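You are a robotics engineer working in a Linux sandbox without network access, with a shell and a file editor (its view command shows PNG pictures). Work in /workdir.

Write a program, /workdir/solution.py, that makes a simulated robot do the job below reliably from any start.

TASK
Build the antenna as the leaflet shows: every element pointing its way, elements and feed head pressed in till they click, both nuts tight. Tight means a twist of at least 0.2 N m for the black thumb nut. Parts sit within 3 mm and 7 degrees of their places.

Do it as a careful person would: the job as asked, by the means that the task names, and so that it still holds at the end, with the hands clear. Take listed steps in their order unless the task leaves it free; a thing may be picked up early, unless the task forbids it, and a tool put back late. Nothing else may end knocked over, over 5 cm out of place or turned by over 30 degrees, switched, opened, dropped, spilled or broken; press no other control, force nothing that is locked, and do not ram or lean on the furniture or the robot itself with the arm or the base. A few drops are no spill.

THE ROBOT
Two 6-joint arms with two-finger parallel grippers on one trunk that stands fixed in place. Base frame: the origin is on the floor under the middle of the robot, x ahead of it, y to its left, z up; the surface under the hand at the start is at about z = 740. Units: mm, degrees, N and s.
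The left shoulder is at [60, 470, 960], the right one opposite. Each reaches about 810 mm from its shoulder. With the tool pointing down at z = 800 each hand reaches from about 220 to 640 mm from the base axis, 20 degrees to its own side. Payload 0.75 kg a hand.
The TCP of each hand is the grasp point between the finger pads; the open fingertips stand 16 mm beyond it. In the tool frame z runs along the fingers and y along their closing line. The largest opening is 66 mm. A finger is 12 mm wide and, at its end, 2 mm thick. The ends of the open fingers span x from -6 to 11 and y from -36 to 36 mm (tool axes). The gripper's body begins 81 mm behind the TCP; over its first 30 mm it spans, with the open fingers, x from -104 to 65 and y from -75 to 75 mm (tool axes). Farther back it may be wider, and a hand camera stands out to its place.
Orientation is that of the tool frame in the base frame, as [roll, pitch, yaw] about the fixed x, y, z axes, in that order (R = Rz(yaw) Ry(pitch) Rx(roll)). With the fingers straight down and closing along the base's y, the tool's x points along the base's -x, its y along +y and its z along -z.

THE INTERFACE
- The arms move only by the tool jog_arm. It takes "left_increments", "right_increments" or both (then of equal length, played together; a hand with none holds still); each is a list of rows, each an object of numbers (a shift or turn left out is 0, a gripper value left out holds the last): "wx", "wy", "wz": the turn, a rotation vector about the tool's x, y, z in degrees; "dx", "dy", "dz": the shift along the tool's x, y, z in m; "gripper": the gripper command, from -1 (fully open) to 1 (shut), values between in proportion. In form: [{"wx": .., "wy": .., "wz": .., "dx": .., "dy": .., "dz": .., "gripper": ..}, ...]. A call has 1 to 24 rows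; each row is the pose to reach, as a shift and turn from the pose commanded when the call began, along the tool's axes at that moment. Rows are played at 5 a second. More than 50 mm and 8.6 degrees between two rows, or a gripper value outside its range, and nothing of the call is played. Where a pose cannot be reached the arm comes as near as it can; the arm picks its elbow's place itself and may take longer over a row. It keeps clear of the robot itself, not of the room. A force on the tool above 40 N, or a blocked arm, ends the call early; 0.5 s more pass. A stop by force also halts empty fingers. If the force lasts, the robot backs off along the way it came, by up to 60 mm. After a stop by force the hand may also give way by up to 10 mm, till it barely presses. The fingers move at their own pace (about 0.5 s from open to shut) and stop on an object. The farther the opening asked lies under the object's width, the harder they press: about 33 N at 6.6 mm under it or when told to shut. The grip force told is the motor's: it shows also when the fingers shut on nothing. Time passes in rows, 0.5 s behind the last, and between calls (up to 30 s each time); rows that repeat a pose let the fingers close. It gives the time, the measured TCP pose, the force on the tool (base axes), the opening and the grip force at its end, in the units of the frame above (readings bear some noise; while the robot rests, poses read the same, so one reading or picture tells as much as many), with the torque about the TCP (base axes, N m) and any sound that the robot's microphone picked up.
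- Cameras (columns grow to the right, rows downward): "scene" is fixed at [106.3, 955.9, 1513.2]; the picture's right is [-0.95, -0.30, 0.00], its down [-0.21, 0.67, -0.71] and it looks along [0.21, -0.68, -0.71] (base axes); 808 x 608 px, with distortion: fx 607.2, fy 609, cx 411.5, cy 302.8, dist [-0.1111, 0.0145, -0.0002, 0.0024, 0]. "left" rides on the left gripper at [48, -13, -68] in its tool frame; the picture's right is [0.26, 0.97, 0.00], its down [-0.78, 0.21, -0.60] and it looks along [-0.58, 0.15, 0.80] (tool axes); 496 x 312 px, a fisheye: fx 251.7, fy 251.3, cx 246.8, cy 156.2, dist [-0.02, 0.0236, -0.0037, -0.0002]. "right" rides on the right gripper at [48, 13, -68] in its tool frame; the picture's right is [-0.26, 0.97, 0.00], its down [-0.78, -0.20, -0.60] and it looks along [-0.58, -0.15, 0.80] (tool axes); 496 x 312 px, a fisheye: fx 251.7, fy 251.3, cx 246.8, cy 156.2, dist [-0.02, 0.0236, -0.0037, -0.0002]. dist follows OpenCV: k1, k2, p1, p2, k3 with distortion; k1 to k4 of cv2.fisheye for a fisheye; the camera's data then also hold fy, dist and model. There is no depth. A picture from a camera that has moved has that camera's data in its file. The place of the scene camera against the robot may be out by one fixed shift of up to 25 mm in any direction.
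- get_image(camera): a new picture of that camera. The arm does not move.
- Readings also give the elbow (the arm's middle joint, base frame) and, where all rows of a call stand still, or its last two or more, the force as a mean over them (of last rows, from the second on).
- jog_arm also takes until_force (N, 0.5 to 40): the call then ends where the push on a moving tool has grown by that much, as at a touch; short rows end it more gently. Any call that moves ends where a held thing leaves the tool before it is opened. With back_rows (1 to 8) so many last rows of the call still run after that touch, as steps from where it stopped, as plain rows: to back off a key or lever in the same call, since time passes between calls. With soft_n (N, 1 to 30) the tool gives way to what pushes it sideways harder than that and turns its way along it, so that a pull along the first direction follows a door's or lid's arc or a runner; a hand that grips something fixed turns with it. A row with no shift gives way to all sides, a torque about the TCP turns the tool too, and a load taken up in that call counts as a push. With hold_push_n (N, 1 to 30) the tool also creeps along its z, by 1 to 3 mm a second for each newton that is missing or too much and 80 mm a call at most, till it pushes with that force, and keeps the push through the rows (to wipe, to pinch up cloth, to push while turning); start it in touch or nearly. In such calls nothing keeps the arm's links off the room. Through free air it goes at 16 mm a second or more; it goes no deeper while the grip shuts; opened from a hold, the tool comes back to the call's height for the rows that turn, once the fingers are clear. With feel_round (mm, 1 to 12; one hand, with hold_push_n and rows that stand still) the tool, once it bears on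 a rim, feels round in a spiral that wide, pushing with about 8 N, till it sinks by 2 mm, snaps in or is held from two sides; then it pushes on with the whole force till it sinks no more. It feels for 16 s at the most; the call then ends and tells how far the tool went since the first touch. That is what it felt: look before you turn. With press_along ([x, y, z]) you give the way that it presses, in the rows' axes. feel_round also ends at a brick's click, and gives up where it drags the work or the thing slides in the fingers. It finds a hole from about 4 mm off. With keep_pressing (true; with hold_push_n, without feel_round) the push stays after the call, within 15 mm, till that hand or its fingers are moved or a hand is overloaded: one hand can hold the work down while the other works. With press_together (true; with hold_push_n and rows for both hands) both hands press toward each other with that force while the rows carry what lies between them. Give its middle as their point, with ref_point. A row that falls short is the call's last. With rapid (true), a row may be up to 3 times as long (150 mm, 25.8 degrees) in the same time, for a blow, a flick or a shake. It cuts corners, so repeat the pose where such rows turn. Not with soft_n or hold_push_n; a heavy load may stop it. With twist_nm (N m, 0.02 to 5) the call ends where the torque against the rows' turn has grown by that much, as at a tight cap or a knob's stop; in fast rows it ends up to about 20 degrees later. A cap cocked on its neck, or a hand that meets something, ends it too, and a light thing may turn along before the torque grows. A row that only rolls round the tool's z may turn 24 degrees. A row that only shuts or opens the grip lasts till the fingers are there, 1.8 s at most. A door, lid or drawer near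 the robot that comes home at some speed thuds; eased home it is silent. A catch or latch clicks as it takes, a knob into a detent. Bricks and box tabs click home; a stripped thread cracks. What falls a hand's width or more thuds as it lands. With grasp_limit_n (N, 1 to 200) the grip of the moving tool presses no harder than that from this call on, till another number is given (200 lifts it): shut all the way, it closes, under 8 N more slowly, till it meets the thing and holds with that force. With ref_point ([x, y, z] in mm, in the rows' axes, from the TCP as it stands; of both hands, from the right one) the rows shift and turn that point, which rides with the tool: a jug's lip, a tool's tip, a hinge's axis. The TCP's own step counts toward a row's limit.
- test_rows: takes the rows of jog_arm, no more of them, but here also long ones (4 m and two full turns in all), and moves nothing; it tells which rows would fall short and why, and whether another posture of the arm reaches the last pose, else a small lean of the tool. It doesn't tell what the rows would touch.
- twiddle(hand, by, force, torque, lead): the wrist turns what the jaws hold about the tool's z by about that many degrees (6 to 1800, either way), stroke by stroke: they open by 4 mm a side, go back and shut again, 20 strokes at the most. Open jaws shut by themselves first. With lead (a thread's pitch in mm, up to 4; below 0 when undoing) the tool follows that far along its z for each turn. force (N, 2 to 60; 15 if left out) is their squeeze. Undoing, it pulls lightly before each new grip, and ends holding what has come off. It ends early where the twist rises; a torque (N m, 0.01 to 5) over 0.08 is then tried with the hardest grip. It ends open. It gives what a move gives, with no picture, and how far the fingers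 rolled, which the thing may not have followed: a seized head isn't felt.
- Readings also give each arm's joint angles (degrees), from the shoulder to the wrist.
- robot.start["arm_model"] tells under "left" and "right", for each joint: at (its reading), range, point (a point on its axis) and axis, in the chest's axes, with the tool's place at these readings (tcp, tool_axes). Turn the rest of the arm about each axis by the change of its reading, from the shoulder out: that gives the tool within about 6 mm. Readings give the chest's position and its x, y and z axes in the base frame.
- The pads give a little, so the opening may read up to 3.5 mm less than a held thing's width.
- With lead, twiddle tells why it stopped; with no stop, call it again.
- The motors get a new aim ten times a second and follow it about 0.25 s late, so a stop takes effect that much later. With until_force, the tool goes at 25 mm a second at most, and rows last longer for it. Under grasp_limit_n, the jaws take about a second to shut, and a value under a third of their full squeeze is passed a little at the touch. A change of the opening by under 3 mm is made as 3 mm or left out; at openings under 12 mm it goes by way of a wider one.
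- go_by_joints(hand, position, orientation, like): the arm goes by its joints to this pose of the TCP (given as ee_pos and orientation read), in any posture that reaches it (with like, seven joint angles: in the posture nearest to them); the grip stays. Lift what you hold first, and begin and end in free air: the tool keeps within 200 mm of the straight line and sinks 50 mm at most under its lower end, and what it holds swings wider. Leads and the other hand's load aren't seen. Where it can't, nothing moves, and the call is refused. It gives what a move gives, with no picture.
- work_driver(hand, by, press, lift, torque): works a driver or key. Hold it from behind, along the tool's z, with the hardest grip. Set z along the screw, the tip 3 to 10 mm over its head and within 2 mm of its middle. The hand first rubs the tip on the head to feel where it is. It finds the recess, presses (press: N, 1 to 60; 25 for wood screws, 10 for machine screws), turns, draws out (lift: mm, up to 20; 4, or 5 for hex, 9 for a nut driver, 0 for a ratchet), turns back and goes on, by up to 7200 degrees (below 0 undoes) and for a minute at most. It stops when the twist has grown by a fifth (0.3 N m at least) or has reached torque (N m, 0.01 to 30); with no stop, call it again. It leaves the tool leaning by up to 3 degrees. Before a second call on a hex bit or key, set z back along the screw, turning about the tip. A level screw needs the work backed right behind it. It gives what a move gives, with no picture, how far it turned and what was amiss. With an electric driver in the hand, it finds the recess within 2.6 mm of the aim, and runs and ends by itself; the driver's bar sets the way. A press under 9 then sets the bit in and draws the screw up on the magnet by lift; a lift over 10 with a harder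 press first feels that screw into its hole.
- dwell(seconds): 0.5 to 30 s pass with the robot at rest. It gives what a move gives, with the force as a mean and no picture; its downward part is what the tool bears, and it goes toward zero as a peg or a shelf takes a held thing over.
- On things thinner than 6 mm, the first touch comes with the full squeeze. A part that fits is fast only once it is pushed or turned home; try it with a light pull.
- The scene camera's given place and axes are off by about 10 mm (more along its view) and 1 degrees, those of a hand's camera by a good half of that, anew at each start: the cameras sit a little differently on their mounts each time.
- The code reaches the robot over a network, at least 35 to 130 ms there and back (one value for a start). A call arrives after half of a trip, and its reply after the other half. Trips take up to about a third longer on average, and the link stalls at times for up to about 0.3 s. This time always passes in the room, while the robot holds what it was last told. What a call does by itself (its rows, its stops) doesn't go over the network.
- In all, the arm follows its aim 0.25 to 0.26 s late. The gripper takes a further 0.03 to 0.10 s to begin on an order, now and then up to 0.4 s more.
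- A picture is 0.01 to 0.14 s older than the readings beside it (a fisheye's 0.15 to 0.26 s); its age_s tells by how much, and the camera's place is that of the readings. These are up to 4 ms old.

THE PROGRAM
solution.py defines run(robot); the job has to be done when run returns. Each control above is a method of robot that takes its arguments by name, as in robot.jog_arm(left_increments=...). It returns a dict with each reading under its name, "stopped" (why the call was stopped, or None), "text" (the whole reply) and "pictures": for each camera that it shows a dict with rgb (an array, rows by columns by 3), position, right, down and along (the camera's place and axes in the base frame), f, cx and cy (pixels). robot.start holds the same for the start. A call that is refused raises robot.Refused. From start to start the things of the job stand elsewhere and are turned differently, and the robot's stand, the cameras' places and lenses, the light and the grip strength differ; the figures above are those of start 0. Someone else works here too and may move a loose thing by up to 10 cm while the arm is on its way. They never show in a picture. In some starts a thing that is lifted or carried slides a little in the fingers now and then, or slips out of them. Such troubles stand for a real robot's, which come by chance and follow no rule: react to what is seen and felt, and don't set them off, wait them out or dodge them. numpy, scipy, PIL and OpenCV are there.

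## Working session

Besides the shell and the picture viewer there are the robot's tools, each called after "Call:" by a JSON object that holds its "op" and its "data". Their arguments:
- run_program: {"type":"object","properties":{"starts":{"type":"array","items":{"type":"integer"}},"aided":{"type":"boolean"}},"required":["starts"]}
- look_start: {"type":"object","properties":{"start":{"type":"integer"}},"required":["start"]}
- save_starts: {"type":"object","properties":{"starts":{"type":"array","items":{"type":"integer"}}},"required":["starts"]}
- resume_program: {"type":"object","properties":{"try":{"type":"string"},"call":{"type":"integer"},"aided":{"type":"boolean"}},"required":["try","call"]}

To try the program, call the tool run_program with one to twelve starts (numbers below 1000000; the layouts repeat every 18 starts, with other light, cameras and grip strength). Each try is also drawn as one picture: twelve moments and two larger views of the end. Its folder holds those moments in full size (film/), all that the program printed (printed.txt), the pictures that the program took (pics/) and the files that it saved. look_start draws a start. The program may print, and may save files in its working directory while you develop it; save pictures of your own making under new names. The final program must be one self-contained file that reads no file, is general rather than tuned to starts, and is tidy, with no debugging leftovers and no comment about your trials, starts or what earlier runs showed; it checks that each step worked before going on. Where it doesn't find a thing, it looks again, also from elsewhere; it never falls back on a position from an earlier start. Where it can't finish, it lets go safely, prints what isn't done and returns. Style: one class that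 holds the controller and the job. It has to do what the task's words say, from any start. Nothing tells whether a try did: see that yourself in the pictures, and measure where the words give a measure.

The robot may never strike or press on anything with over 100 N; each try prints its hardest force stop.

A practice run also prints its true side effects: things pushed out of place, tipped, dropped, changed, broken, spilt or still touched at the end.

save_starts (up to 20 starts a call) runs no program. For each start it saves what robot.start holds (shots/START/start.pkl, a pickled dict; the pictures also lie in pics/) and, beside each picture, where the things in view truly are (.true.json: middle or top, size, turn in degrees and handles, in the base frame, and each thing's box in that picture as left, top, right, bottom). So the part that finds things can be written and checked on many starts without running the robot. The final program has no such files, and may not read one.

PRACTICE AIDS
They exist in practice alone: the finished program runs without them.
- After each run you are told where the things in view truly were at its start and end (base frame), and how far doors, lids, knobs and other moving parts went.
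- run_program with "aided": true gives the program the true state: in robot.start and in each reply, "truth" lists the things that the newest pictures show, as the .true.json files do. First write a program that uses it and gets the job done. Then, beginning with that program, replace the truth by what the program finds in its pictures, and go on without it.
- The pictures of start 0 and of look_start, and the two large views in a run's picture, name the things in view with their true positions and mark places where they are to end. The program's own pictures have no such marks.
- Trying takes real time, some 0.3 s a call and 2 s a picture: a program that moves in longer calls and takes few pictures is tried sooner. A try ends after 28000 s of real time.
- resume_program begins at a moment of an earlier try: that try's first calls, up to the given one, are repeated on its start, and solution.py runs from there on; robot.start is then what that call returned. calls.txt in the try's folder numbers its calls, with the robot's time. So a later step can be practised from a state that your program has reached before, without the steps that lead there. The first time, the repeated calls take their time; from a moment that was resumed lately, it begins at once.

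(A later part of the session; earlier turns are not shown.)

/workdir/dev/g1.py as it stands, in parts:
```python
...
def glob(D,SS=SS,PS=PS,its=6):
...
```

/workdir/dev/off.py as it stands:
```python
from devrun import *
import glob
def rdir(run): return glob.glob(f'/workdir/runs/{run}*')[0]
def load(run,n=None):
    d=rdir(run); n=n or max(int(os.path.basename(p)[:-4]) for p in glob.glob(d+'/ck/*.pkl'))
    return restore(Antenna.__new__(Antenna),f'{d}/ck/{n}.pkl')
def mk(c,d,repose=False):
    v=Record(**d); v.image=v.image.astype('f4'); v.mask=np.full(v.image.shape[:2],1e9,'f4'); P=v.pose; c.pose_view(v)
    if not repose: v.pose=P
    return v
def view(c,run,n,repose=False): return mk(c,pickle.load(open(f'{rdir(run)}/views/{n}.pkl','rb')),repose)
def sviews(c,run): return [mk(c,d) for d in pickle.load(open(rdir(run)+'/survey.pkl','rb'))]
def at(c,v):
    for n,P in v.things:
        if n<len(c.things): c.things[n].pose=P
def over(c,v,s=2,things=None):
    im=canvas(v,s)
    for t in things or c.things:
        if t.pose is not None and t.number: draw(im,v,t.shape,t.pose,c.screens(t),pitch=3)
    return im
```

View /workdir/runs/040_start78/film.png

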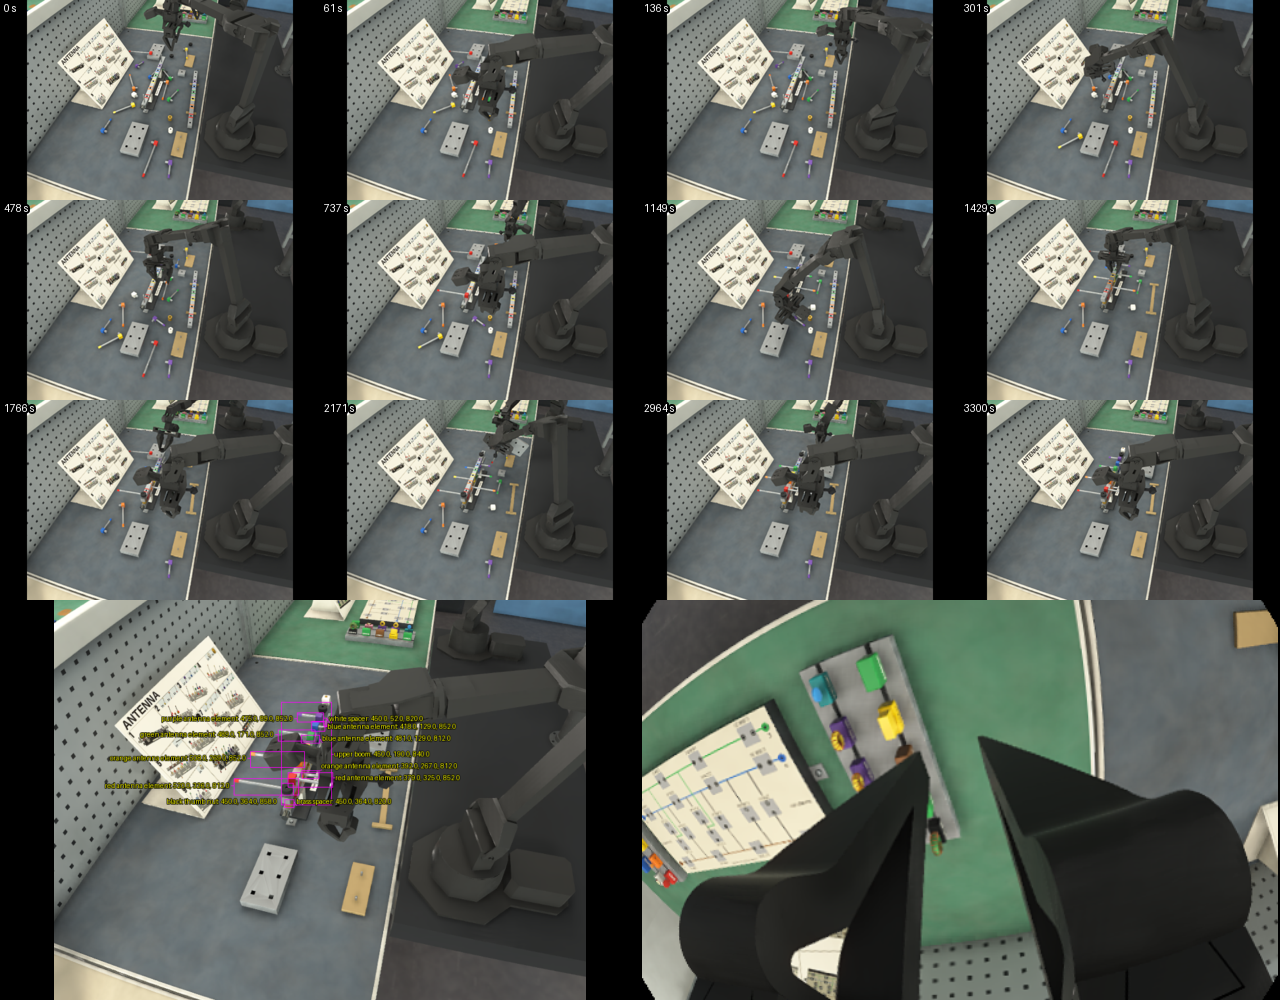

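```bash
cd /workdir/runs; sed -n 233,262p 040_start78/notes.txt | grep -v trace | cut -c1-260; cd ../dev; cat lg.py; python3 lg.py 040_start78 962 982
```

```text
   #849 jog_arm hold_p=9 feel_r=3 the right went: [-2.1, -2.5, -6.5] | stopped in row 5 (right hand): sank
   feel [0.0, -0.5, 20.3, -0.2, 0.1, -29.9] -> [0.3, -0.5, 5.8, 1.2, -0.1, -30.4] False 23.9
  v112 inspect [0.2, -0.0, -0.1, 0.0, -0.0, -0.0] sc 0.68/96
   stroke left 23 0.0
   settle False 11 [ 1.5 -0.6  0.1] [-0.2, -0.1, 0.3]
   #945 jog_arm twist_=0.15 stopped in row 23 (left hand): the torque grew by the amount asked
   wring True idle 0.06 [0.23, 0.28, 0.29, 0.33, 0.38] 24.4
   tight h 0.5
== ck 962 step 10 black nut t=2078 real=2384 cpu=210 view=113
 #962 route red element3 32.8 r w18 p[0.0, 0.0, 0.0] z[0.5, 0.0, -0.87] y[0.0, -1.0, 0.0] l w8 p[45.2, -2.8, 4.8] z[0.5, -0.43, 0.75] y[0.0, 0.9, 0.5] r w8 p[70.0, 7.7, 2.1] z[0.0, 0.97, 0.26] y[0.0, -0.3, 1.0] l w18 p[0.0, 0.0, -3.0] z[0.0, 0.0, -1.0] y[0.0, 
  v114 confirm True [1.4, -0.4, -1.5, -0.0, -0.4, 0.2] head 9.7 flat 0.88/67 free 0.89 last 0.89/67
  v115 confirm True [-0.7, 0.3, 2.0, -0.0, -0.7, -0.0] head 11.7 flat 0.78/135 free 0.79 last 0.69/68
  #974 grip right 16.8 moved [0.3, -0.0, 0.1, 0.0, 0.0, -0.0]
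   #975 jog_arm stopped in row 5 (right hand): the held thing left the tool
!! the right arm was stopped: stopped in row 5 (right hand): the held thing left the tool; the commanded pose is now the measured one
!! the red element slipped out of the right hand
  search red element3 ...
  search red element3 [550.2, -69.3, 772.4, -90.0, 7.8, 0.7]
 #982 route red element3 15.4 r w8 p[43.5, 2.2, 1.3] z[0.5, 0.75, 0.43] y[0.0, -0.5, 0.9] l w18 p[0.0, 0.0, 0.0] z[0.0, 0.0, -1.0] y[0.0, -1.0, 0.0] 
  v118 confirm False [-1.2, -1.3, -0.1, 89.9, -0.1, 0.7] head 8.2 flat 0.74/104 free 0.74 last 0.74/104
 #985 route red element3 31.5 r w18 p[2.1, 0.0, -2.1] z[0.71, 0.0, -0.71] y[0.0, 1.0, 0.0] l w8 p[45.2, -2.8, 4.8] z[0.5, -0.43, 0.75] y[0.0, 0.9, 0.5] r w8 p[70.0, 7.7, 2.1] z[0.0, 0.97, 0.26] y[0.0, -0.3, 1.0] l w18 p[0.0, 0.0, -3.0] z[0.0, 0.0, -1.0] y[0.0,
  v119 confirm True [1.2, -0.6, -0.5, 0.0, -0.0, -0.3] head 7.6 flat 0.87/66 free 0.89 last 0.86/66
  v120 confirm True [-0.3, -0.1, -0.1, 0.0, -0.4, -0.1] head 8.6 flat 0.88/158 free 0.89 last 0.90/91
  #995 grip right 16.8 moved [-0.1, 0.0, 0.2, -0.1, 0.1, 0.1]
 #996 route red element3 26.8 r w18 p[1.7, 0.0, -2.3] z[0.71, 0.0, -0.71] y[0.0, 1.0, 0.0] l w8 p[45.2, -2.8, 4.8] z[0.5, -0.43, 0.75] y[0.0, 0.9, 0.5] r w8 p[70.0, 7.7, 2.1] z[0.0, 0.97, 0.26] y[0.0, -0.3, 1.0] l w18 p[0.0, 0.0, -3.0] z[0.0, 0.0, -1.0] y[0.0,
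  v121 load other [-0.3, 0.1, 0.3, 1.2, -0.4, 1.1] sc 0.35/116 
  v123 examine [-2.1, -0.0, 0.2, 1.1, -0.8, 1.2] firm True merits [69, 65, 73, 67, 70] best 0.81/201 6
 #1011 route red element3 27.1 r w18 p[3.8, -0.1, -2.5] z[0.7, -0.03, -0.72] y[0.0, 1.0, -0.0] l w8 p[45.2, 2.8, 4.8] z[0.5, 0.43, 0.75] y[0.0, -0.9, 0.5] r w8 p[70.0, -7.7, 2.1] z[0.0, -0.97, 0.26] y[0.0, 0.3, 1.0] l w18 p[0.0, 0.0, -3.0] z[0.0, 0.0, -1.0] y[
from off import *
def log(run):
    L=[]; f=open(f'/workdir/runs/{run}/log.pkl','rb')
    while 1:
        try: L.append(pickle.load(f))
        except EOFError: return L
def tool(r,a):
    T=move(*r[a+'_ee_pos']); T[:3,:3]=Rotation.from_euler('xyz',r[a+'_orientation'],degrees=True).as_matrix(); return T
def show(run,a,b):
    for n,name,who,k,r in log(run):
        if a<=n<=b and name=='jog_arm':
            arm='left' if 'left_increments' in k else 'right'; cnt,row=k[arm+'_increments']; T=tool(r,arm)
            print(n,who,arm[0],cnt,np.round([row[x]*s for x,s in zip(('dx','dy','dz','wx','wy','wz'),(1e3,)*3+(1,)*3)],1).tolist(),{x[:6]:y for x,y in k.items() if 'incr' not in x and x!='press_along'},'tip',(T@TIP)[:3,3].round(1).tolist(),'J',solve_joints(1 if arm=='left' else -1,T).round(1).tolist(),'F',np.round(r[arm+'_contact_force']).astype(int).tolist(),r[arm+'_gripper_width'],'STOP'*bool(r['stopped']))
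if __name__=='__main__': show(sys.argv[1],int(sys.argv[2]),int(sys.argv[3]))
963 follow l 24 [149.8, 485.2, -118.1, -2.0, -2.1, -0.7] {} tip [285.8, 537.8, 1005.9] J [18.6, -23.2, 120.5, -2.4, 81.3, 16.9] F [5, 1, 3] 45.4 
964 follow l 2 [2.9, 1.0, 0.8, -0.0, -0.0, -0.0] {} tip [282.8, 539.1, 1005.4] J [19.2, -23.7, 121.0, -2.5, 81.3, 17.4] F [4, 1, 3] 45.4 
965 follow r 24 [-253.9, 235.5, 77.8, 28.2, 3.9, -142.3] {} tip [533.5, -307.4, 927.9] J [26.6, 20.3, 88.0, -20.0, 59.3, -110.7] F [-4, -2, 0] 65.9 
966 follow r 15 [-173.8, -179.2, 29.8, 11.4, 13.1, -72.7] {} tip [513.6, -63.2, 846.9] J [49.5, 41.8, 70.9, -30.3, 48.2, -156.0] F [-1, -2, 2] 65.9 
969 follow r 10 [-6.8, 4.1, 47.2, -1.2, -5.7, 40.0] {} tip [534.6, -69.7, 805.5] J [47.2, 50.6, 60.6, -25.6, 53.0, -122.3] F [-7, -7, 0] 65.9 
972 follow r 4 [1.6, -2.6, 18.4, 0.3, 1.0, 0.3] {} tip [544.6, -68.1, 791.0] J [46.7, 53.3, 58.6, -26.2, 51.5, -121.7] F [-4, -4, 2] 27.1 
973 follow r 5 [-1.8, -0.1, 20.0, -0.3, -0.1, -0.4] {} tip [553.3, -67.6, 771.2] J [46.1, 57.0, 55.3, -26.3, 51.2, -122.2] F [-9, -9, 1] 27.1 
974 set_fingers r 3 [0.0, 0.0, 0.0, 0.0, 0.0, 0.0] {} tip [553.6, -67.6, 771.2] J [46.1, 57.1, 55.2, -26.2, 51.2, -122.2] F [-5, -5, 1] 16.8 
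975 follow r 7 [29.7, -0.3, -51.4, 0.8, 1.0, 0.8] {} tip [551.5, -71.1, 799.5] J [46.1, 54.5, 54.1, -25.0, 55.9, -124.3] F [0, -1, 1] 0.0 STOP
976 follow r 24 [42.8, 44.2, -120.0, -6.5, -20.8, 149.9] {} tip [525.3, -107.1, 911.0] J [38.6, 36.1, 64.0, -2.0, 60.0, 4.9] F [9, 7, 1] 65.7 
977 follow r 8 [0.7, -2.5, -26.0, -3.7, 0.3, 30.7] {} tip [518.8, -111.4, 936.1] J [37.0, 32.5, 65.8, 2.5, 60.8, 32.3] F [8, 7, 0] 65.7 
980 follow r 7 [20.3, -37.3, 11.0, -4.1, -5.4, -21.9] {} tip [507.3, -145.3, 913.4] J [33.8, 24.0, 86.4, 8.2, 42.7, 3.6] F [8, 5, 0] 65.7 
```

```bash
cd /workdir/dev; export OMP_NUM_THREADS=1 OPENBLAS_NUM_THREADS=1; python3 lg.py 040_start78 986 1012 | cut -c1-220; cat > mv.py <<'E'
import pickle,numpy as np,cv2,sys
im=[pickle.load(open(f'/workdir/runs/{sys.argv[1]}/views/{i}.pkl','rb'))['image'].copy() for i in sys.argv[2:]]
for a,n in zip(im,sys.argv[2:]): cv2.putText(a,n,(5,22),0,.7,(255,255,0),2)
while len(im)%3: im.append(im[0]*0)
cv2.imwrite('/workdir/v/a.png',np.vstack([np.hstack(im[i:i+3]) for i in range(0,len(im),3)])[...,::-1])
E
python3 mv.py 040_start78 115 118 120 121 122 124
```

```text
986 follow r 17 [40.8, 78.1, 9.2, 32.1, -18.4, -7.2] {} tip [475.3, -78.4, 829.9] J [52.5, 34.2, 93.0, -56.0, 31.6, 106.1] F [3, 3, -3] 65.7 
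989 follow r 6 [-10.5, -3.1, 69.2, 9.3, 3.9, -16.3] {} tip [528.5, -69.5, 803.5] J [49.5, 47.4, 70.9, -41.9, 43.3, 72.9] F [-6, -7, 2] 65.7 
992 follow r 4 [0.3, -0.3, 20.5, -0.1, -0.8, 0.2] {} tip [540.1, -70.8, 787.4] J [48.7, 50.4, 68.6, -43.2, 42.4, 73.6] F [-6, -7, 2] 26.7 
993 follow r 5 [0.6, -0.0, 19.7, -0.1, 0.1, -0.1] {} tip [551.6, -70.8, 771.2] J [47.8, 53.7, 65.5, -43.3, 41.7, 73.3] F [-6, -7, 3] 26.7 
994 follow r 2 [-0.5, 0.0, 0.7, -0.1, -0.1, 0.1] {} tip [552.2, -70.7, 770.9] J [47.8, 53.8, 65.3, -43.2, 41.7, 73.2] F [-7, -7, 2] 26.7 
995 set_fingers r 3 [0.0, 0.0, 0.0, 0.0, 0.0, 0.0] {} tip [552.4, -70.6, 770.8] J [47.7, 53.8, 65.3, -43.0, 41.6, 73.0] F [-6, -6, 3] 16.8 
996 follow r 8 [-43.5, -0.3, -51.7, -0.5, -1.1, 0.9] {} tip [549.7, -74.3, 802.3] J [47.7, 50.3, 65.2, -39.5, 45.6, 68.9] F [2, 0, -8] 16.8 
997 follow r 22 [109.0, 63.2, -188.6, -25.1, 59.1, 73.2] {} tip [340.4, -3.9, 916.5] J [46.7, 20.9, 102.3, 64.7, 35.5, 57.8] F [-4, -6, -3] 16.8 
998 follow l 24 [-68.9, -474.5, 103.8, 35.8, -42.7, 94.8] {} tip [375.1, 60.2, 913.3] J [-39.2, 17.7, 107.0, -66.4, 37.9, 110.6] F [-4, 4, 0] 42.4 
999 follow l 5 [-14.3, -17.6, 34.8, 0.4, -1.3, 5.3] {} tip [357.3, 25.3, 899.5] J [-44.0, 21.1, 105.7, -72.2, 34.5, 118.9] F [-3, 4, 2] 42.4 
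1002 follow l 24 [198.4, -95.1, -434.1, -29.2, 42.0, -90.1] {} tip [310.6, 503.2, 997.5] J [13.0, -20.8, 120.4, -7.0, 77.8, 24.0] F [4, 1, 1] 42.4 
1003 follow l 5 [33.6, 26.2, -11.7, -4.9, 2.9, -11.6] {} tip [281.9, 537.5, 1004.7] J [18.2, -23.9, 121.2, -1.6, 81.3, 15.9] F [4, 1, 1] 42.4 
1004 follow r 18 [-9.9, 15.8, -59.4, 19.0, -10.6, -60.6] {} tip [360.2, -53.1, 953.2] J [45.7, 17.6, 89.2, 25.0, 53.8, 32.7] F [0, 1, 0] 16.8 
1005 follow l 22 [-58.9, -500.7, -9.5, 50.2, 13.2, 17.6] {} tip [356.1, 33.8, 1024.5] J [-38.2, 20.6, 80.8, -52.0, 69.1, -5.6] F [-5, 5, -1] 65.9 
1008 follow l 12 [58.5, -37.5, 18.6, 2.9, -31.4, -24.5] {} tip [300.8, 8.0, 1033.5] J [-58.2, 2.0, 105.1, -23.0, 24.4, -64.3] F [4, -5, 0] 65.9 
1011 follow l 24 [-177.9, 317.3, -367.8, -51.7, 5.1, 19.8] {} tip [282.2, 537.4, 1003.2] J [18.0, -24.0, 121.7, -1.5, 80.7, 15.8] F [5, 1, 1] 65.9 
1012 follow r 24 [11.4, 65.3, 102.3, -29.1, 45.6, 108.3] {} tip [351.6, 64.1, 908.6] J [47.9, 35.5, 98.5, 114.6, 46.7, 66.1] F [1, 1, -1] 16.8 
```

View /workdir/v/a.png

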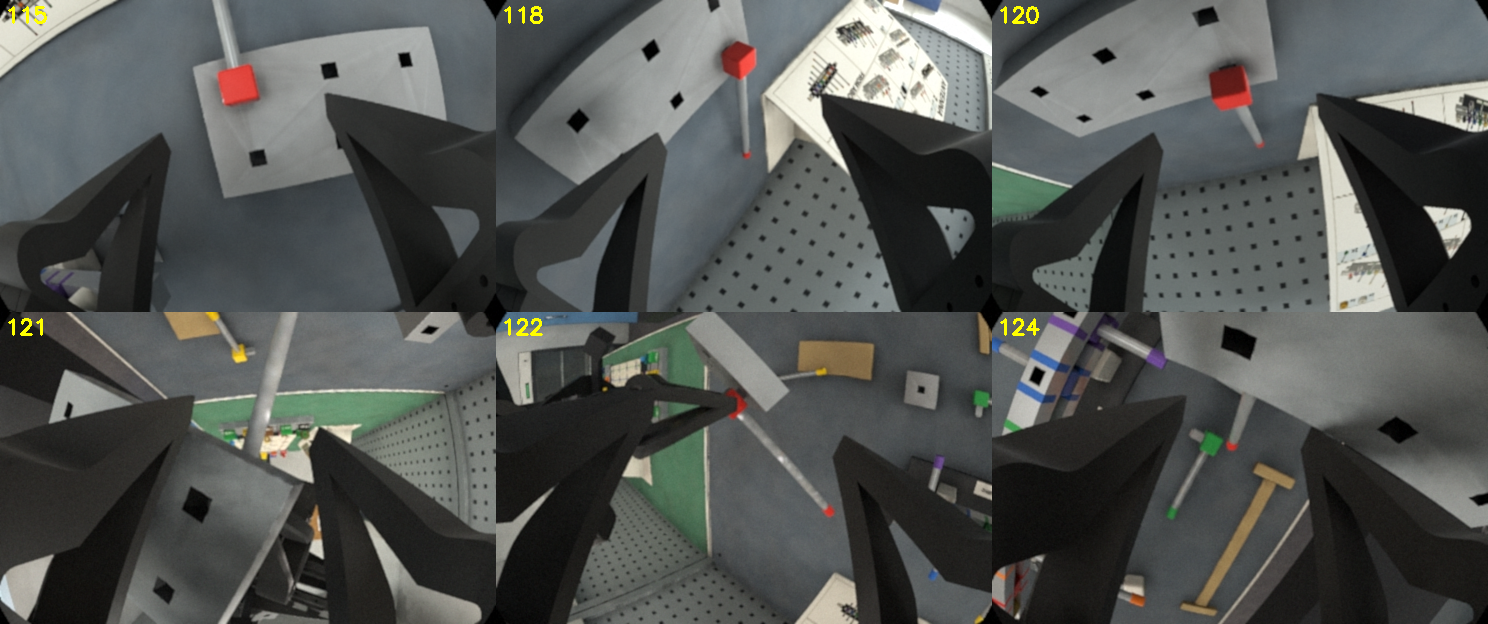

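```bash
cd /workdir/runs; grep -v "trace" 040_start116/notes.txt | awk '/step 16/{f=1} f' | cut -c1-210 | grep -v "site\|route" | head -75
```

```text
== ck 1488 step 16 purple element t=3014 real=3099 cpu=247 view=196
  v197 confirm False [-1.9, -0.1, -0.6, 21.3, 115.9, -115.9] head -0.2 flat 0.56/50 free 0.53 last 0.56/50
  v198 confirm False [-0.1, 1.5, -0.1, -90.0, 0.0, -0.0] head -0.1 flat 0.62/61 free 0.69 last 0.63/61
  v199 confirm True [-0.4, 1.0, -0.4, -7.0, -0.1, -0.6] head -0.1 flat 0.63/55 free 0.76 last 0.76/59
  v200 confirm True [0.2, 0.2, 0.0, 0.4, 1.1, -0.2] head 0.1 flat 0.57/138 free 0.73 last 0.72/86
  #1505 grip left 6.8 moved [1.7, -0.6, 0.0, 0.2, 0.3, 0.1]
  v201 load other [-0.1, -1.6, -0.2, 2.0, -0.0, 1.0] sc 0.68/66 
  #1515 grip right 20.9 moved [0.4, 0.9, 0.5, -0.4, 0.1, -0.1]
  v202 load own [0.1, 0.1, -0.8, 0.6, 0.0, -0.0] sc 0.60/64 
  v203 load own [0.0, 0.1, -0.4, 0.7, -0.1, -0.1] sc 0.66/62 
   #1533 jog_arm hold_p=12 feel_r=3 the right went: [-1.1, -7.0, -7.4] | stopped in row 5 (right hand): sank
   feel [-0.1, -0.0, 18.8, -0.1, -0.1, 0.2] -> [-0.3, -4.3, 6.9, 2.1, -1.1, -0.1] False 20.8
  v205 examine [-0.0, 1.3, 1.6, 4.2, 2.9, 1.8] firm True merits [13, 0, 9, 4, 15, 5] best 0.67/78 44
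!! the white feed head did not go into its hole
  v206 load own [-0.3, -0.8, -0.3, 1.0, -0.4, -0.1] sc 0.68/66 ex
  v207 load own [-0.1, 0.1, -0.3, 0.3, -0.2, -0.2] sc 0.77/66 ex
   settle True 10 [ 0.   0.1 -0.7] [0.1, 0.4, -0.1]
   #1562 jog_arm hold_p=12 feel_r=3 the right went: [2.8, 1.7, -0.6]
   feel [0.2, 0.0, 17.8, 0.1, 0.4, -0.1] -> [6.4, 2.6, 15.7, 0.7, -0.3, -0.2] False 20.9
  v209 examine [0.0, 0.4, -0.0, -8.1, 2.7, 1.2] firm False merits [7, -7, 1, -8, 3, 0] best 0.63/84 44
!! the white feed head did not go into its hole
  v210 load other [0.5, -1.2, -0.1, -1.6, -3.2, -2.4] sc 0.69/61 exex
  #1586 grip left 6.8 moved [-0.6, 0.1, 0.3, -0.1, -0.2, -0.2]
  v211 load other [-0.6, -0.8, 0.8, 0.4, -1.1, -0.6] sc 0.71/70 
  #1598 grip right 20.9 moved [0.0, -0.0, 0.2, 0.0, 0.0, 0.0]
  v212 load own [0.1, 0.6, -0.1, 0.3, 0.4, 0.0] sc 0.64/69 
  v213 load own [0.0, 0.5, 0.2, 1.4, 0.2, 0.1] sc 0.70/71 
   settle True 10 [ 0.4 -0.4 -0.6] [0.1, -0.2, -0.2]
   #1621 jog_arm hold_p=12 feel_r=3 the right went: [-0.9, -6.4, -7.4] | stopped in row 5 (right hand): sank
   feel [0.3, -0.4, 17.9, -0.3, -0.1, 179.8] -> [0.5, -4.7, 7.7, -0.2, -4.3, 179.9] False 20.8
  v215 examine [0.0, 1.7, -1.2, -3.3, -0.0, 0.3] firm True merits [15, -2, 8, -10, 4, 6] best 0.68/77 44
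!! the white feed head did not go into its hole
  v216 load own [0.2, -1.8, 1.4, 0.5, -0.1, -0.1] sc 0.63/70 ex
   settle True 13 [ 0.2 -0.1 -1.4] [-0.2, -0.2, 0.1]
  v217 load own [0.1, 0.2, 0.1, 0.3, -0.1, -0.0] sc 0.78/71 ex
   settle True 9 [0.2 0.3 1.4] [0.5, -0.3, -0.4]
   #1661 jog_arm hold_p=12 feel_r=3 the right went: [-1.5, -5.8, -7.5] | stopped in row 5 (right hand): sank
   feel [0.1, 0.2, 19.9, -0.5, -0.8, 179.6] -> [-1.0, -4.4, 7.8, -2.7, -3.8, 179.6] False 20.8
  v219 examine [0.0, 1.8, -1.0, -1.5, 1.2, -0.4] firm False merits [17, 0, 10, -5, 10, 8] best 0.69/76 44
!! the white feed head did not go into its hole
  v220 load other [0.3, -0.5, -0.6, 0.1, 0.8, -0.6] sc 0.62/65 exex
  #1679 grip left 6.9 moved [-0.2, 0.5, 0.2, -0.2, -0.0, 0.4]
  v221 load other [0.1, -1.9, 0.8, 0.8, -0.1, -0.4] sc 0.59/69 
  #1689 grip right 20.8 moved [-0.5, -0.2, 0.4, 0.2, -0.1, -0.0]
  v222 load own [-0.5, 0.1, 0.2, -0.3, 0.0, -0.1] sc 0.61/69 
  v223 load own [-0.5, 0.1, 0.3, 0.0, 0.1, -0.0] sc 0.66/68 
   #1709 jog_arm hold_p=12 feel_r=3 the right went: [-2.4, -5.0, -7.6] | stopped in row 5 (right hand): sank
   feel [0.0, 0.5, 19.8, -0.3, -0.3, 89.7] -> [-0.6, -3.2, 7.4, -0.1, -2.3, 89.4] False 20.8
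   press held calls 2 [-0.2 -0.3 -0.7] no [2,1,13][10,8,20]
  v225 examine [-2.0, 0.0, -1.7, -1.5, -1.3, -0.7] firm True merits [17, 8, 13, 11, -2, -2] best 0.69/78 44
!! the white feed head did not go into its hole
  v226 load own [1.9, 0.2, 1.6, 0.2, -1.0, -0.2] sc 0.58/70 ex
  v227 load own [-0.2, 0.1, 0.3, 0.4, 1.6, -0.1] sc 0.54/70 ex
   #1738 jog_arm hold_p=12 feel_r=3 the right went: [-2.0, -6.1, -7.6] | stopped in row 5 (right hand): sank
   feel [0.0, -0.4, 19.3, -0.1, -0.6, 89.9] -> [-0.3, -3.9, 7.3, 0.4, -2.4, 90.0] False 20.8
  v229 examine [-2.0, -0.0, -1.0, -0.4, -1.8, 0.0] firm False merits [20, 10, 15, 10, -1, -1] best 0.71/77 8
!! the white feed head did not go into its hole
  v230 load other [0.4, 0.2, -0.3, -0.3, 0.1, -0.4] sc 0.58/66 exex
  #1755 grip left 6.9 moved [0.1, -0.2, 0.1, -0.0, -0.0, 0.4]
  v231 load other [2.1, -0.2, -0.1, 0.1, 1.4, -0.1] sc 0.74/66 
  #1764 grip right 20.8 moved [-1.2, -1.2, 0.4, 0.3, -0.4, -0.0]
  v232 load own [1.0, -0.0, 0.3, -0.1, -1.6, -0.1] sc 0.82/68 
  v233 load own [0.2, -0.0, 0.1, -0.1, -1.2, -0.0] sc 0.86/69 
   #1781 jog_arm hold_p=12 feel_r=3 the right went: [-1.6, -4.6, -8.3] | stopped in row 5 (right hand): sank
   feel [-0.1, -0.4, 19.0, 0.0, 0.3, 89.9] -> [-0.1, -2.4, 5.6, 1.0, -2.0, 89.9] False 20.8
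   press held calls 2 [-0.2 -0.2 -2.5] no [3,3,13][15,11,21]
   #1793 jog_arm until_=38 heard: snap
   press thumb calls 3 [-2.  -1.6 -1.7] SNAP [-1,0,12][10,7,21][14,12,30]
  v234 inspect [0.3, -2.1, -0.1, 0.4, -0.2, 0.0] sc 0.90/60
== ck 1799 step 17 white feed head t=3624 real=3862 cpu=262 view=234
!! The antenna is built.
```

```bash
cd /workdir/runs; python3 - <<'E'
import glob,re,numpy as np
ok=[]
for d in sorted(glob.glob('03[56]_*')+glob.glob('040_*')):
    L=[l.rstrip() for l in open(d+'/notes.txt') if 'trace' not in l]
    for i,l in enumerate(L):
        if 'did not go into' in l or 'did not go on' in l or 'did not snap' in l:
            j=max(k for k in range(i) if L[k].startswith('   feel'))
            print(d[2:3]+d[9:],l[7:20],L[j].split('->')[1][:42],'|',*[x.split('calls')[1][2:26] for x in L[j:i] if x.startswith('   press')],'|',*[x.split('examine')[1].split('firm')[0] for x in L[j:i] if 'examine' in x])
        if l.startswith('   feel') and 'SNAP' in ' '.join(L[i:i+6]) and not any(x.startswith('!!') for x in L[i:i+6]):
            v=eval(l.split('->')[1].split(']')[0]+']'); ok.append((np.hypot(*v[:2]),v[2]))
ok=np.array(ok); print(len(ok),np.percentile(ok,[1,10,50,90,99],axis=0).round(1).T)
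E
```

```text
547 blue element   [0.6, -2.5, 28.6, 0.1, 0.4, -0.7] False 1 | |  [0.8, -0.3, 1.7, -1.7, -1.2, -1.0] 
547 blue element   [0.5, -3.0, 30.1, 0.2, 0.7, -1.4] False 1 | |  [0.5, -0.6, 0.7, 0.1, -1.4, -0.0] 
547 blue element   [-7.6, 3.9, 10.2, -3.3, 3.3, -0.2] False  | |  [0.4, 0.1, 15.8, -0.6, -20.4, -0.2] 
548 white feed he  [5.2, -5.2, 6.1, 1.8, -1.6, 89.0] False 2 | |  [1.5, 1.1, 3.0, 3.1, -38.3, 1.9] 
548 white feed he  [-8.2, -4.4, 0.8, 0.3, 0.6, -179.6] False | |  [0.4, 0.5, 1.1, 89.0, -0.8, 0.8] 
548 white feed he  [4.0, -1.0, 13.1, 2.0, -0.6, -0.4] False  | |  [1.4, 2.1, -1.6, 5.2, -1.8, -1.7] 
550 red element d  [3.6, 0.5, 6.2, -0.4, -0.2, 0.4] False 16 | |  [-0.2, 0.2, 2.7, -0.5, 10.0, -0.4] 
551 green element  [4.6, -1.6, 14.4, -1.7, -1.3, -0.8] False | |  [-1.5, -0.3, 13.6, -0.5, 0.6, 0.4] 
551 green element  [10.8, 1.9, 8.9, -2.6, -3.0, -1.8] False  | |  [7.2, 0.3, 11.7, -1.3, -68.0, 1.0] 
552 white feed he  [7.2, 3.0, 14.6, -1.5, -0.4, 88.9] False  | |  [-0.7, -2.3, -1.3, -3.5, 2.1, -2.5] 
552 white feed he  [8.4, 1.4, 12.8, -0.9, -0.8, 89.5] False  | |  [-0.2, -2.6, 0.8, -3.7, -0.7, 0.3] 
655 brass spacer   [1.1, -0.4, -4.1, -0.3, -0.2, -1.4] False | |  [-2.3, 2.2, 5.5, -2.0, -1.3, 0.0] 
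656 red element d  [0.4, -0.3, 0.5, 0.3, -0.5, -2.9] False 1 | |  [-1.9, -0.0, 0.9, -0.7, 1.2, 0.6] 
659 white feed he  [4.4, 4.1, 14.4, 3.6, -2.6, -0.8] False 2 | |  [-0.0, 1.4, 0.7, 1.4, 1.6, 0.5] 
659 white feed he  [4.2, 2.5, 13.9, 1.8, -0.9, 1.7] False 21 | |  [-0.0, 1.1, 0.3, -5.6, 1.0, -0.2] 
661 purple elemen  [-4.0, -0.1, 6.8, -0.6, -2.1, -0.4] False | |  [-0.3, -0.0, 1.1, 0.6, -7.1, 0.6] 
662 orange elemen  [2.7, 0.3, 8.2, -0.1, 0.9, 0.4] False 16. |  [0.4 0.1 4. ] no [7,-4, |  [-2.0, 0.0, -0.1, -1.7, 8.2, -0.7] 
662 yellow elemen  [2.1, 0.2, 7.8, 0.4, 0.7, 0.3] False 16.9 |  [-0.3 -0.2  0.5] no [6, |  [-1.2, -0.0, 1.0, 0.2, 7.2, 0.3] 
664 red element d  [-0.4, -0.3, 1.7, 0.0, 0.1, 0.6] False 16 |  [ 0.4 -0.2  4.9] no [3, |  [2.2, 0.0, -0.1, 1.9, -0.8, -0.5] 
664 yellow elemen  [-5.1, -0.1, 7.1, 0.1, 1.0, 0.0] False 16 | |  [2.3, 0.0, 0.8, 0.7, -14.5, -0.1] 
0100 red element d  [1.6, 0.4, 6.6, -0.3, 0.8, 0.1] False 16. |  [-0.1 -0.   1.6] no [2, |  [1.6, -0.0, -1.5, 0.7, 4.5, -0.4] 
0103 purple elemen  [2.1, 2.0, 3.7, 0.4, 2.3, -0.4] False 16. |  [-5.2  1.3 -7.7] no [4,  [ -8.1   6.6 -17.4] no  |
0105 white feed he  [-0.5, 0.9, 7.7, -2.9, -1.0, 1.3] False 2 |  [ 0.1  0.3 -1.2] no [6, |  [-0.1, -0.8, -0.9, -0.9, 0.6, -0.6] 
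0115 red element d  [-5.8, -0.1, 7.7, 0.0, 0.3, 0.2] False 16 | |  [0.2, 0.0, 2.0, -0.7, -12.9, 0.1] 
0116 white feed he  [-0.3, -4.3, 6.9, 2.1, -1.1, -0.1] False  | |  [-0.0, 1.3, 1.6, 4.2, 2.9, 1.8] 
0116 white feed he  [6.4, 2.6, 15.7, 0.7, -0.3, -0.2] False 2 | |  [0.0, 0.4, -0.0, -8.1, 2.7, 1.2] 
0116 white feed he  [0.5, -4.7, 7.7, -0.2, -4.3, 179.9] False | |  [0.0, 1.7, -1.2, -3.3, -0.0, 0.3] 
0116 white feed he  [-1.0, -4.4, 7.8, -2.7, -3.8, 179.6] Fals | |  [0.0, 1.8, -1.0, -1.5, 1.2, -0.4] 
0116 white feed he  [-0.6, -3.2, 7.4, -0.1, -2.3, 89.4] False |  [-0.2 -0.3 -0.7] no [2, |  [-2.0, 0.0, -1.7, -1.5, -1.3, -0.7] 
0116 white feed he  [-0.3, -3.9, 7.3, 0.4, -2.4, 90.0] False  | |  [-2.0, -0.0, -1.0, -0.4, -1.8, 0.0] 
078 yellow elemen  [1.8, -0.0, 8.5, 0.6, 1.1, -0.3] False 16 |  [-0.2  0.1  0.1] no [6, |  [-1.1, -0.0, -0.5, -0.3, 8.7, 0.4] 
390 [[ 0.1  0.2  0.6  1.3  2.7]
 [-1.3 -0.3  1.   2.4  7.7]]
```

```bash
cd /workdir/runs; grep -v "trace" 040_start103/notes.txt | grep -B7 -A3 "shifted\|passed its limit\|did not show\|missed\|did not snap" | grep -v "site\|route" | cut -c1-170 | head -90
```

```text
  v45 load other [-2.4, 2.6, 1.2, 1.0, 0.5, -1.9] sc 0.80/105 
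  #197 grip right 5.0 moved [0.3, 0.4, 0.3, -0.0, 0.1, 0.0]
  v46 load other [-0.2, -1.4, 1.9, -0.1, 2.4, 2.0] sc 0.30/115 
  v48 examine [-12.4, -6.0, 1.8, -0.9, 2.9, 1.5] firm False merits [-6, -14, -14, -6, 32, 10] best 0.65/199 30
  v49 load other [-0.8, -1.6, 2.4, 1.0, 2.6, 2.2] sc 0.11/128 ex
!! the left hand missed the red element
  v50 load other [1.3, 1.8, -1.8, 0.6, -2.2, -1.3] sc 0.29/109 
  v52 examine [-1.3, 6.6, -11.2, -1.0, -15.4, -10.4] firm False merits [-48, -49, -54, -53, 40, 31] best 0.65/206 30
--
  v62 examine [1.0, -3.2, 1.9, 6.8, 0.2, -0.8] firm False merits [-5, -19, -14, -17, 34, 21] best 0.60/261 30
  v63 load other [-0.0, 1.8, -0.6, 0.3, -0.8, -1.3] sc 0.24/69 ex
  #328 grip left 17.2 moved [0.3, 0.4, 0.3, -0.0, 0.0, -0.2]
  v64 load own [-2.0, 0.0, 0.5, 0.0, -0.0, 0.0] sc 0.49/20 
  v66 examine [3.8, -0.0, -4.7, 1.1, -1.7, -0.4] firm True merits [-4, -8, -5, 3, -9, -18] best 0.58/176 30
!! the orange element has shifted in the left hand
  v67 load own [-0.0, -0.0, 0.0, -0.0, -0.0, -0.0] sc 0.00/32 ex
  v69 examine [-3.8, -0.0, 1.1, 0.2, -0.2, -0.5] firm True merits [20, 13, 20, 20, -12, -19] best 0.60/166 30
!! the orange element has shifted in the left hand
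  v70 load own [-4.3, -0.1, 1.0, -0.0, 0.1, -0.0] sc 0.93/20 exex
--
   #588 jog_arm until_=38 heard: snap
   press held calls 2 [-1.2  0.3 -1.4] SNAP [0,-1,15][4,-2,22]
  v99 inspect [0.0, 0.1, 0.1, 0.0, 0.1, -0.1] sc 0.76/111
== ck 594 step 4 blue element t=1274 real=1558 cpu=133 view=99
  v100 confirm True [-1.9, 0.1, 0.2, -0.0, -0.3, 0.7] head 0.0 flat 0.93/93 free 0.93 last 0.92/93
  v101 confirm True [0.2, 1.0, -0.2, -0.0, -0.2, -1.0] head -0.1 flat 0.84/230 free 0.84 last 0.80/136
   #608 jog_arm stopped in row 2 (left hand): the force on the tool passed its limit at 40 N (the readings are from after the stop)
!! the left arm was stopped: stopped in row 2 (left hand): the force on the tool passed its limit at 40 N (the readings are from after the stop); the commanded pose is no
  v102 confirm True [-0.4, 0.1, 0.2, -0.0, -0.2, -0.2] head 0.1 flat 0.89/94 free 0.90 last 0.89/94
  v103 confirm True [0.3, 0.5, -0.2, 0.0, 0.3, -0.1] head -0.3 flat 0.85/232 free 0.85 last 0.90/138
--
  v114 load own [0.0, -0.1, 0.3, 0.0, 0.1, -0.1] sc 0.74/42 
   #706 jog_arm hold_p=12 feel_r=3 the left went: [-5.5, -0.9, -7.8] | stopped in row 5 (left hand): sank
   feel [-0.4, 0.1, 15.7, -0.0, -0.1, -0.0] -> [2.1, 2.0, 3.7, 0.4, 2.3, -0.4] False 16.8
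   press held calls 2 [-5.2  1.3 -7.7] no [4,-3,10][4,-5,14]
   press thumb calls 5 [ -8.1   6.6 -17.4] no [0,1,2][2,-2,15][10,-7,25][10,-9,35][10,-9,36]
!! the purple element did not snap in
  search purple element13 ...
  search purple element13 [445.1, 249.0, 748.4, -180.0, -6.1, -25.0]
--
  v123 examine [12.2, 2.2, 0.6, -1.1, 0.0, -0.9] firm False merits [-19, -23, -22, -24, 24, 11] best 0.62/141 30
  v124 load other [-0.6, -0.5, 0.9, -3.8, 0.4, -1.9] sc 0.50/79 ex
  #789 grip left 16.8 moved [0.8, 0.2, 0.5, -0.1, 0.1, 0.2]
  v125 load own [-1.5, 0.4, 0.0, -0.0, 0.1, 1.6] sc 0.31/51 
  v127 examine [-4.7, 0.0, -7.3, -3.2, -1.2, 1.5] firm False merits [-35, -32, -30, -31, -11, -11] best 0.71/173 30
!! the purple element has shifted in the left hand
  v128 load other [0.2, 0.2, 0.7, -0.4, 0.9, 0.4] sc 0.45/77 ex
  #816 grip right 5.3 moved [-0.4, 3.2, 0.5, -0.2, -0.0, 0.5]
--
  v208 examine [-0.0, -0.7, -0.7, 1.4, -0.6, -0.1] firm False merits [42, 27, 28, 26, 42, 27] best 0.66/204 30
  v209 load other [-2.2, 1.4, 2.3, -0.0, 1.3, -1.1] sc 0.22/83 exex
  #1510 grip left 17.2 moved [0.3, 0.4, -0.4, -0.2, -0.1, -0.3]
  v210 load own [1.6, -0.0, -0.4, 0.0, 0.0, 0.0] sc 0.41/26 
  v212 examine [-0.4, 0.0, 1.4, 1.4, -0.2, -0.6] firm True merits [16, 21, 20, 23, 27, 29] best 0.66/142 30
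!! the yellow element has shifted in the left hand
  v213 load own [2.7, 0.0, -0.6, -0.0, 0.0, -0.0] sc 0.42/26 ex
--
  #1804 grip right 7.6 moved [1.1, 0.8, 0.8, -0.1, 0.4, -0.1]
  v253 load other [0.3, 0.3, 1.2, 0.4, 0.4, 0.4] sc 0.22/91 
  relocate purple element12 [415.3, -54.5, 961.8, 104.9, -0.2, -179.9]
  v256 load other [2.2, -0.6, -0.3, 0.3, -1.1, -0.6] sc 0.48/121 
  #1833 grip left 5.9 moved [-0.4, -0.1, 0.9, 0.2, -0.3, -0.6]
  relocated True [385.0, 140.3, 749.5, -90.0, 4.1, -89.4]
!! the purple element did not show in the right hand
  search purple element12 ...
  search purple element12 [384.1, 138.7, 750.2, -90.0, 4.7, -89.1]
```

```bash
cd /workdir/dev; export OMP_NUM_THREADS=1 OPENBLAS_NUM_THREADS=1; python3 lg.py 040_start103 595 612 | cut -c1-200; grep -A4 "ck 594" ../runs/040_start103/notes.txt | cut -c1-250; head -2 ../runs/040_start103/notes.txt; python3 mv.py 040_start103 100 101 102 46 49 63
```

```text
595 follow l 24 [14.7, -105.8, -101.4, -23.9, 6.9, 132.9] {} tip [482.2, 181.4, 977.2] J [-44.2, 26.8, 68.4, 23.2, 80.8, 93.8] F [-5, 5, -2] 66.0 
596 follow l 14 [-25.1, 83.8, 133.9, 0.1, 9.4, 62.6] {} tip [566.0, 124.7, 847.8] J [-44.5, 51.2, 52.6, 32.4, 68.3, 150.2] F [-4, 3, 1] 66.0 
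599 follow l 7 [-29.1, -3.7, 46.6, -13.5, -1.5, -18.6] {} tip [559.0, 151.3, 776.9] J [-38.3, 48.5, 69.0, 20.6, 48.7, 139.4] F [7, -6, -2] 17.5 
602 follow l 3 [-4.8, 1.8, 29.7, -0.1, -1.5, 0.4] {} tip [569.6, 147.5, 772.9] J [-37.5, 50.4, 66.1, 19.3, 48.5, 140.8] F [-7, 4, 4] 17.5 
603 follow l 2 [-4.2, -0.8, 6.5, 0.3, -0.6, -0.1] {} tip [570.4, 146.4, 772.6] J [-37.6, 50.4, 66.2, 19.3, 48.0, 141.1] F [-5, 2, 12] 17.5 
604 follow l 2 [-7.9, -2.6, 9.8, 0.6, -1.1, 0.2] {} tip [571.2, 146.4, 772.8] J [-37.6, 50.6, 65.9, 19.6, 48.1, 141.0] F [-7, 1, 16] 17.5 
605 follow l 2 [-7.5, -2.0, 8.6, 0.5, -1.1, 0.1] {} tip [571.5, 146.2, 772.8] J [-37.6, 50.6, 66.0, 19.6, 47.9, 141.3] F [-3, -2, 22] 17.5 
606 follow l 2 [-7.5, -1.6, 8.3, 0.4, -1.1, 0.0] {} tip [570.7, 146.0, 772.4] J [-37.6, 50.6, 65.9, 19.4, 48.1, 141.9] F [0, -4, 29] 17.5 
607 follow l 2 [-7.1, -2.4, 8.6, 0.4, -1.1, -0.4] {} tip [570.7, 146.1, 772.5] J [-37.6, 50.6, 65.9, 19.4, 48.1, 141.9] F [-2, -2, 34] 17.5 
608 follow l 2 [-7.2, -2.2, 8.6, 0.4, -1.1, -0.5] {} tip [571.0, 146.2, 772.1] J [-37.6, 50.6, 66.0, 19.8, 48.0, 141.6] F [4, -3, -1] 17.5 STOP
609 follow l 5 [9.0, -1.2, -55.0, -0.6, 1.4, -0.6] {} tip [558.6, 147.4, 812.0] J [-38.4, 44.4, 69.8, 19.5, 50.1, 141.2] F [6, -6, -3] 21.4 
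610 follow l 7 [23.1, 16.3, -9.1, 14.6, -0.2, 17.7] {} tip [575.1, 127.1, 851.2] J [-43.6, 53.1, 48.1, 31.4, 70.7, 152.5] F [-8, 8, 1] 66.0 
== ck 594 step 4 blue element t=1274 real=1558 cpu=133 view=99
 #594 route purple element13 29.1 l w8 p[20.0, 3.7, -0.0] z[-0.26, 0.97, -0.0] y[0.0, 0.0, 1.0] r w8 p[50.8, -2.8, 4.8] z[-0.5, -0.43, 0.75] y[0.0, -0.9, -0.5] l w18 p[0.0, 0.0, 0.0] z[-0.5, 0.0, -0.87] y[0.0, 1.0, 0.0] 
  v100 confirm True [-1.9, 0.1, 0.2, -0.0, -0.3, 0.7] head 0.0 flat 0.93/93 free 0.93 last 0.92/93
  v101 confirm True [0.2, 1.0, -0.2, -0.0, -0.2, -1.0] head -0.1 flat 0.84/230 free 0.84 last 0.80/136
   #608 jog_arm stopped in row 2 (left hand): the force on the tool passed its limit at 40 N (the readings are from after the stop)
[505.8, 516.1, 810.0, 0.0, 0.0, 0.6] [17, 6] ['rack', 'rack', 'holder', 'tray', 'tray', 'rest'] missing []
== ck 102 survey t=202 real=354 cpu=44 view=31
```

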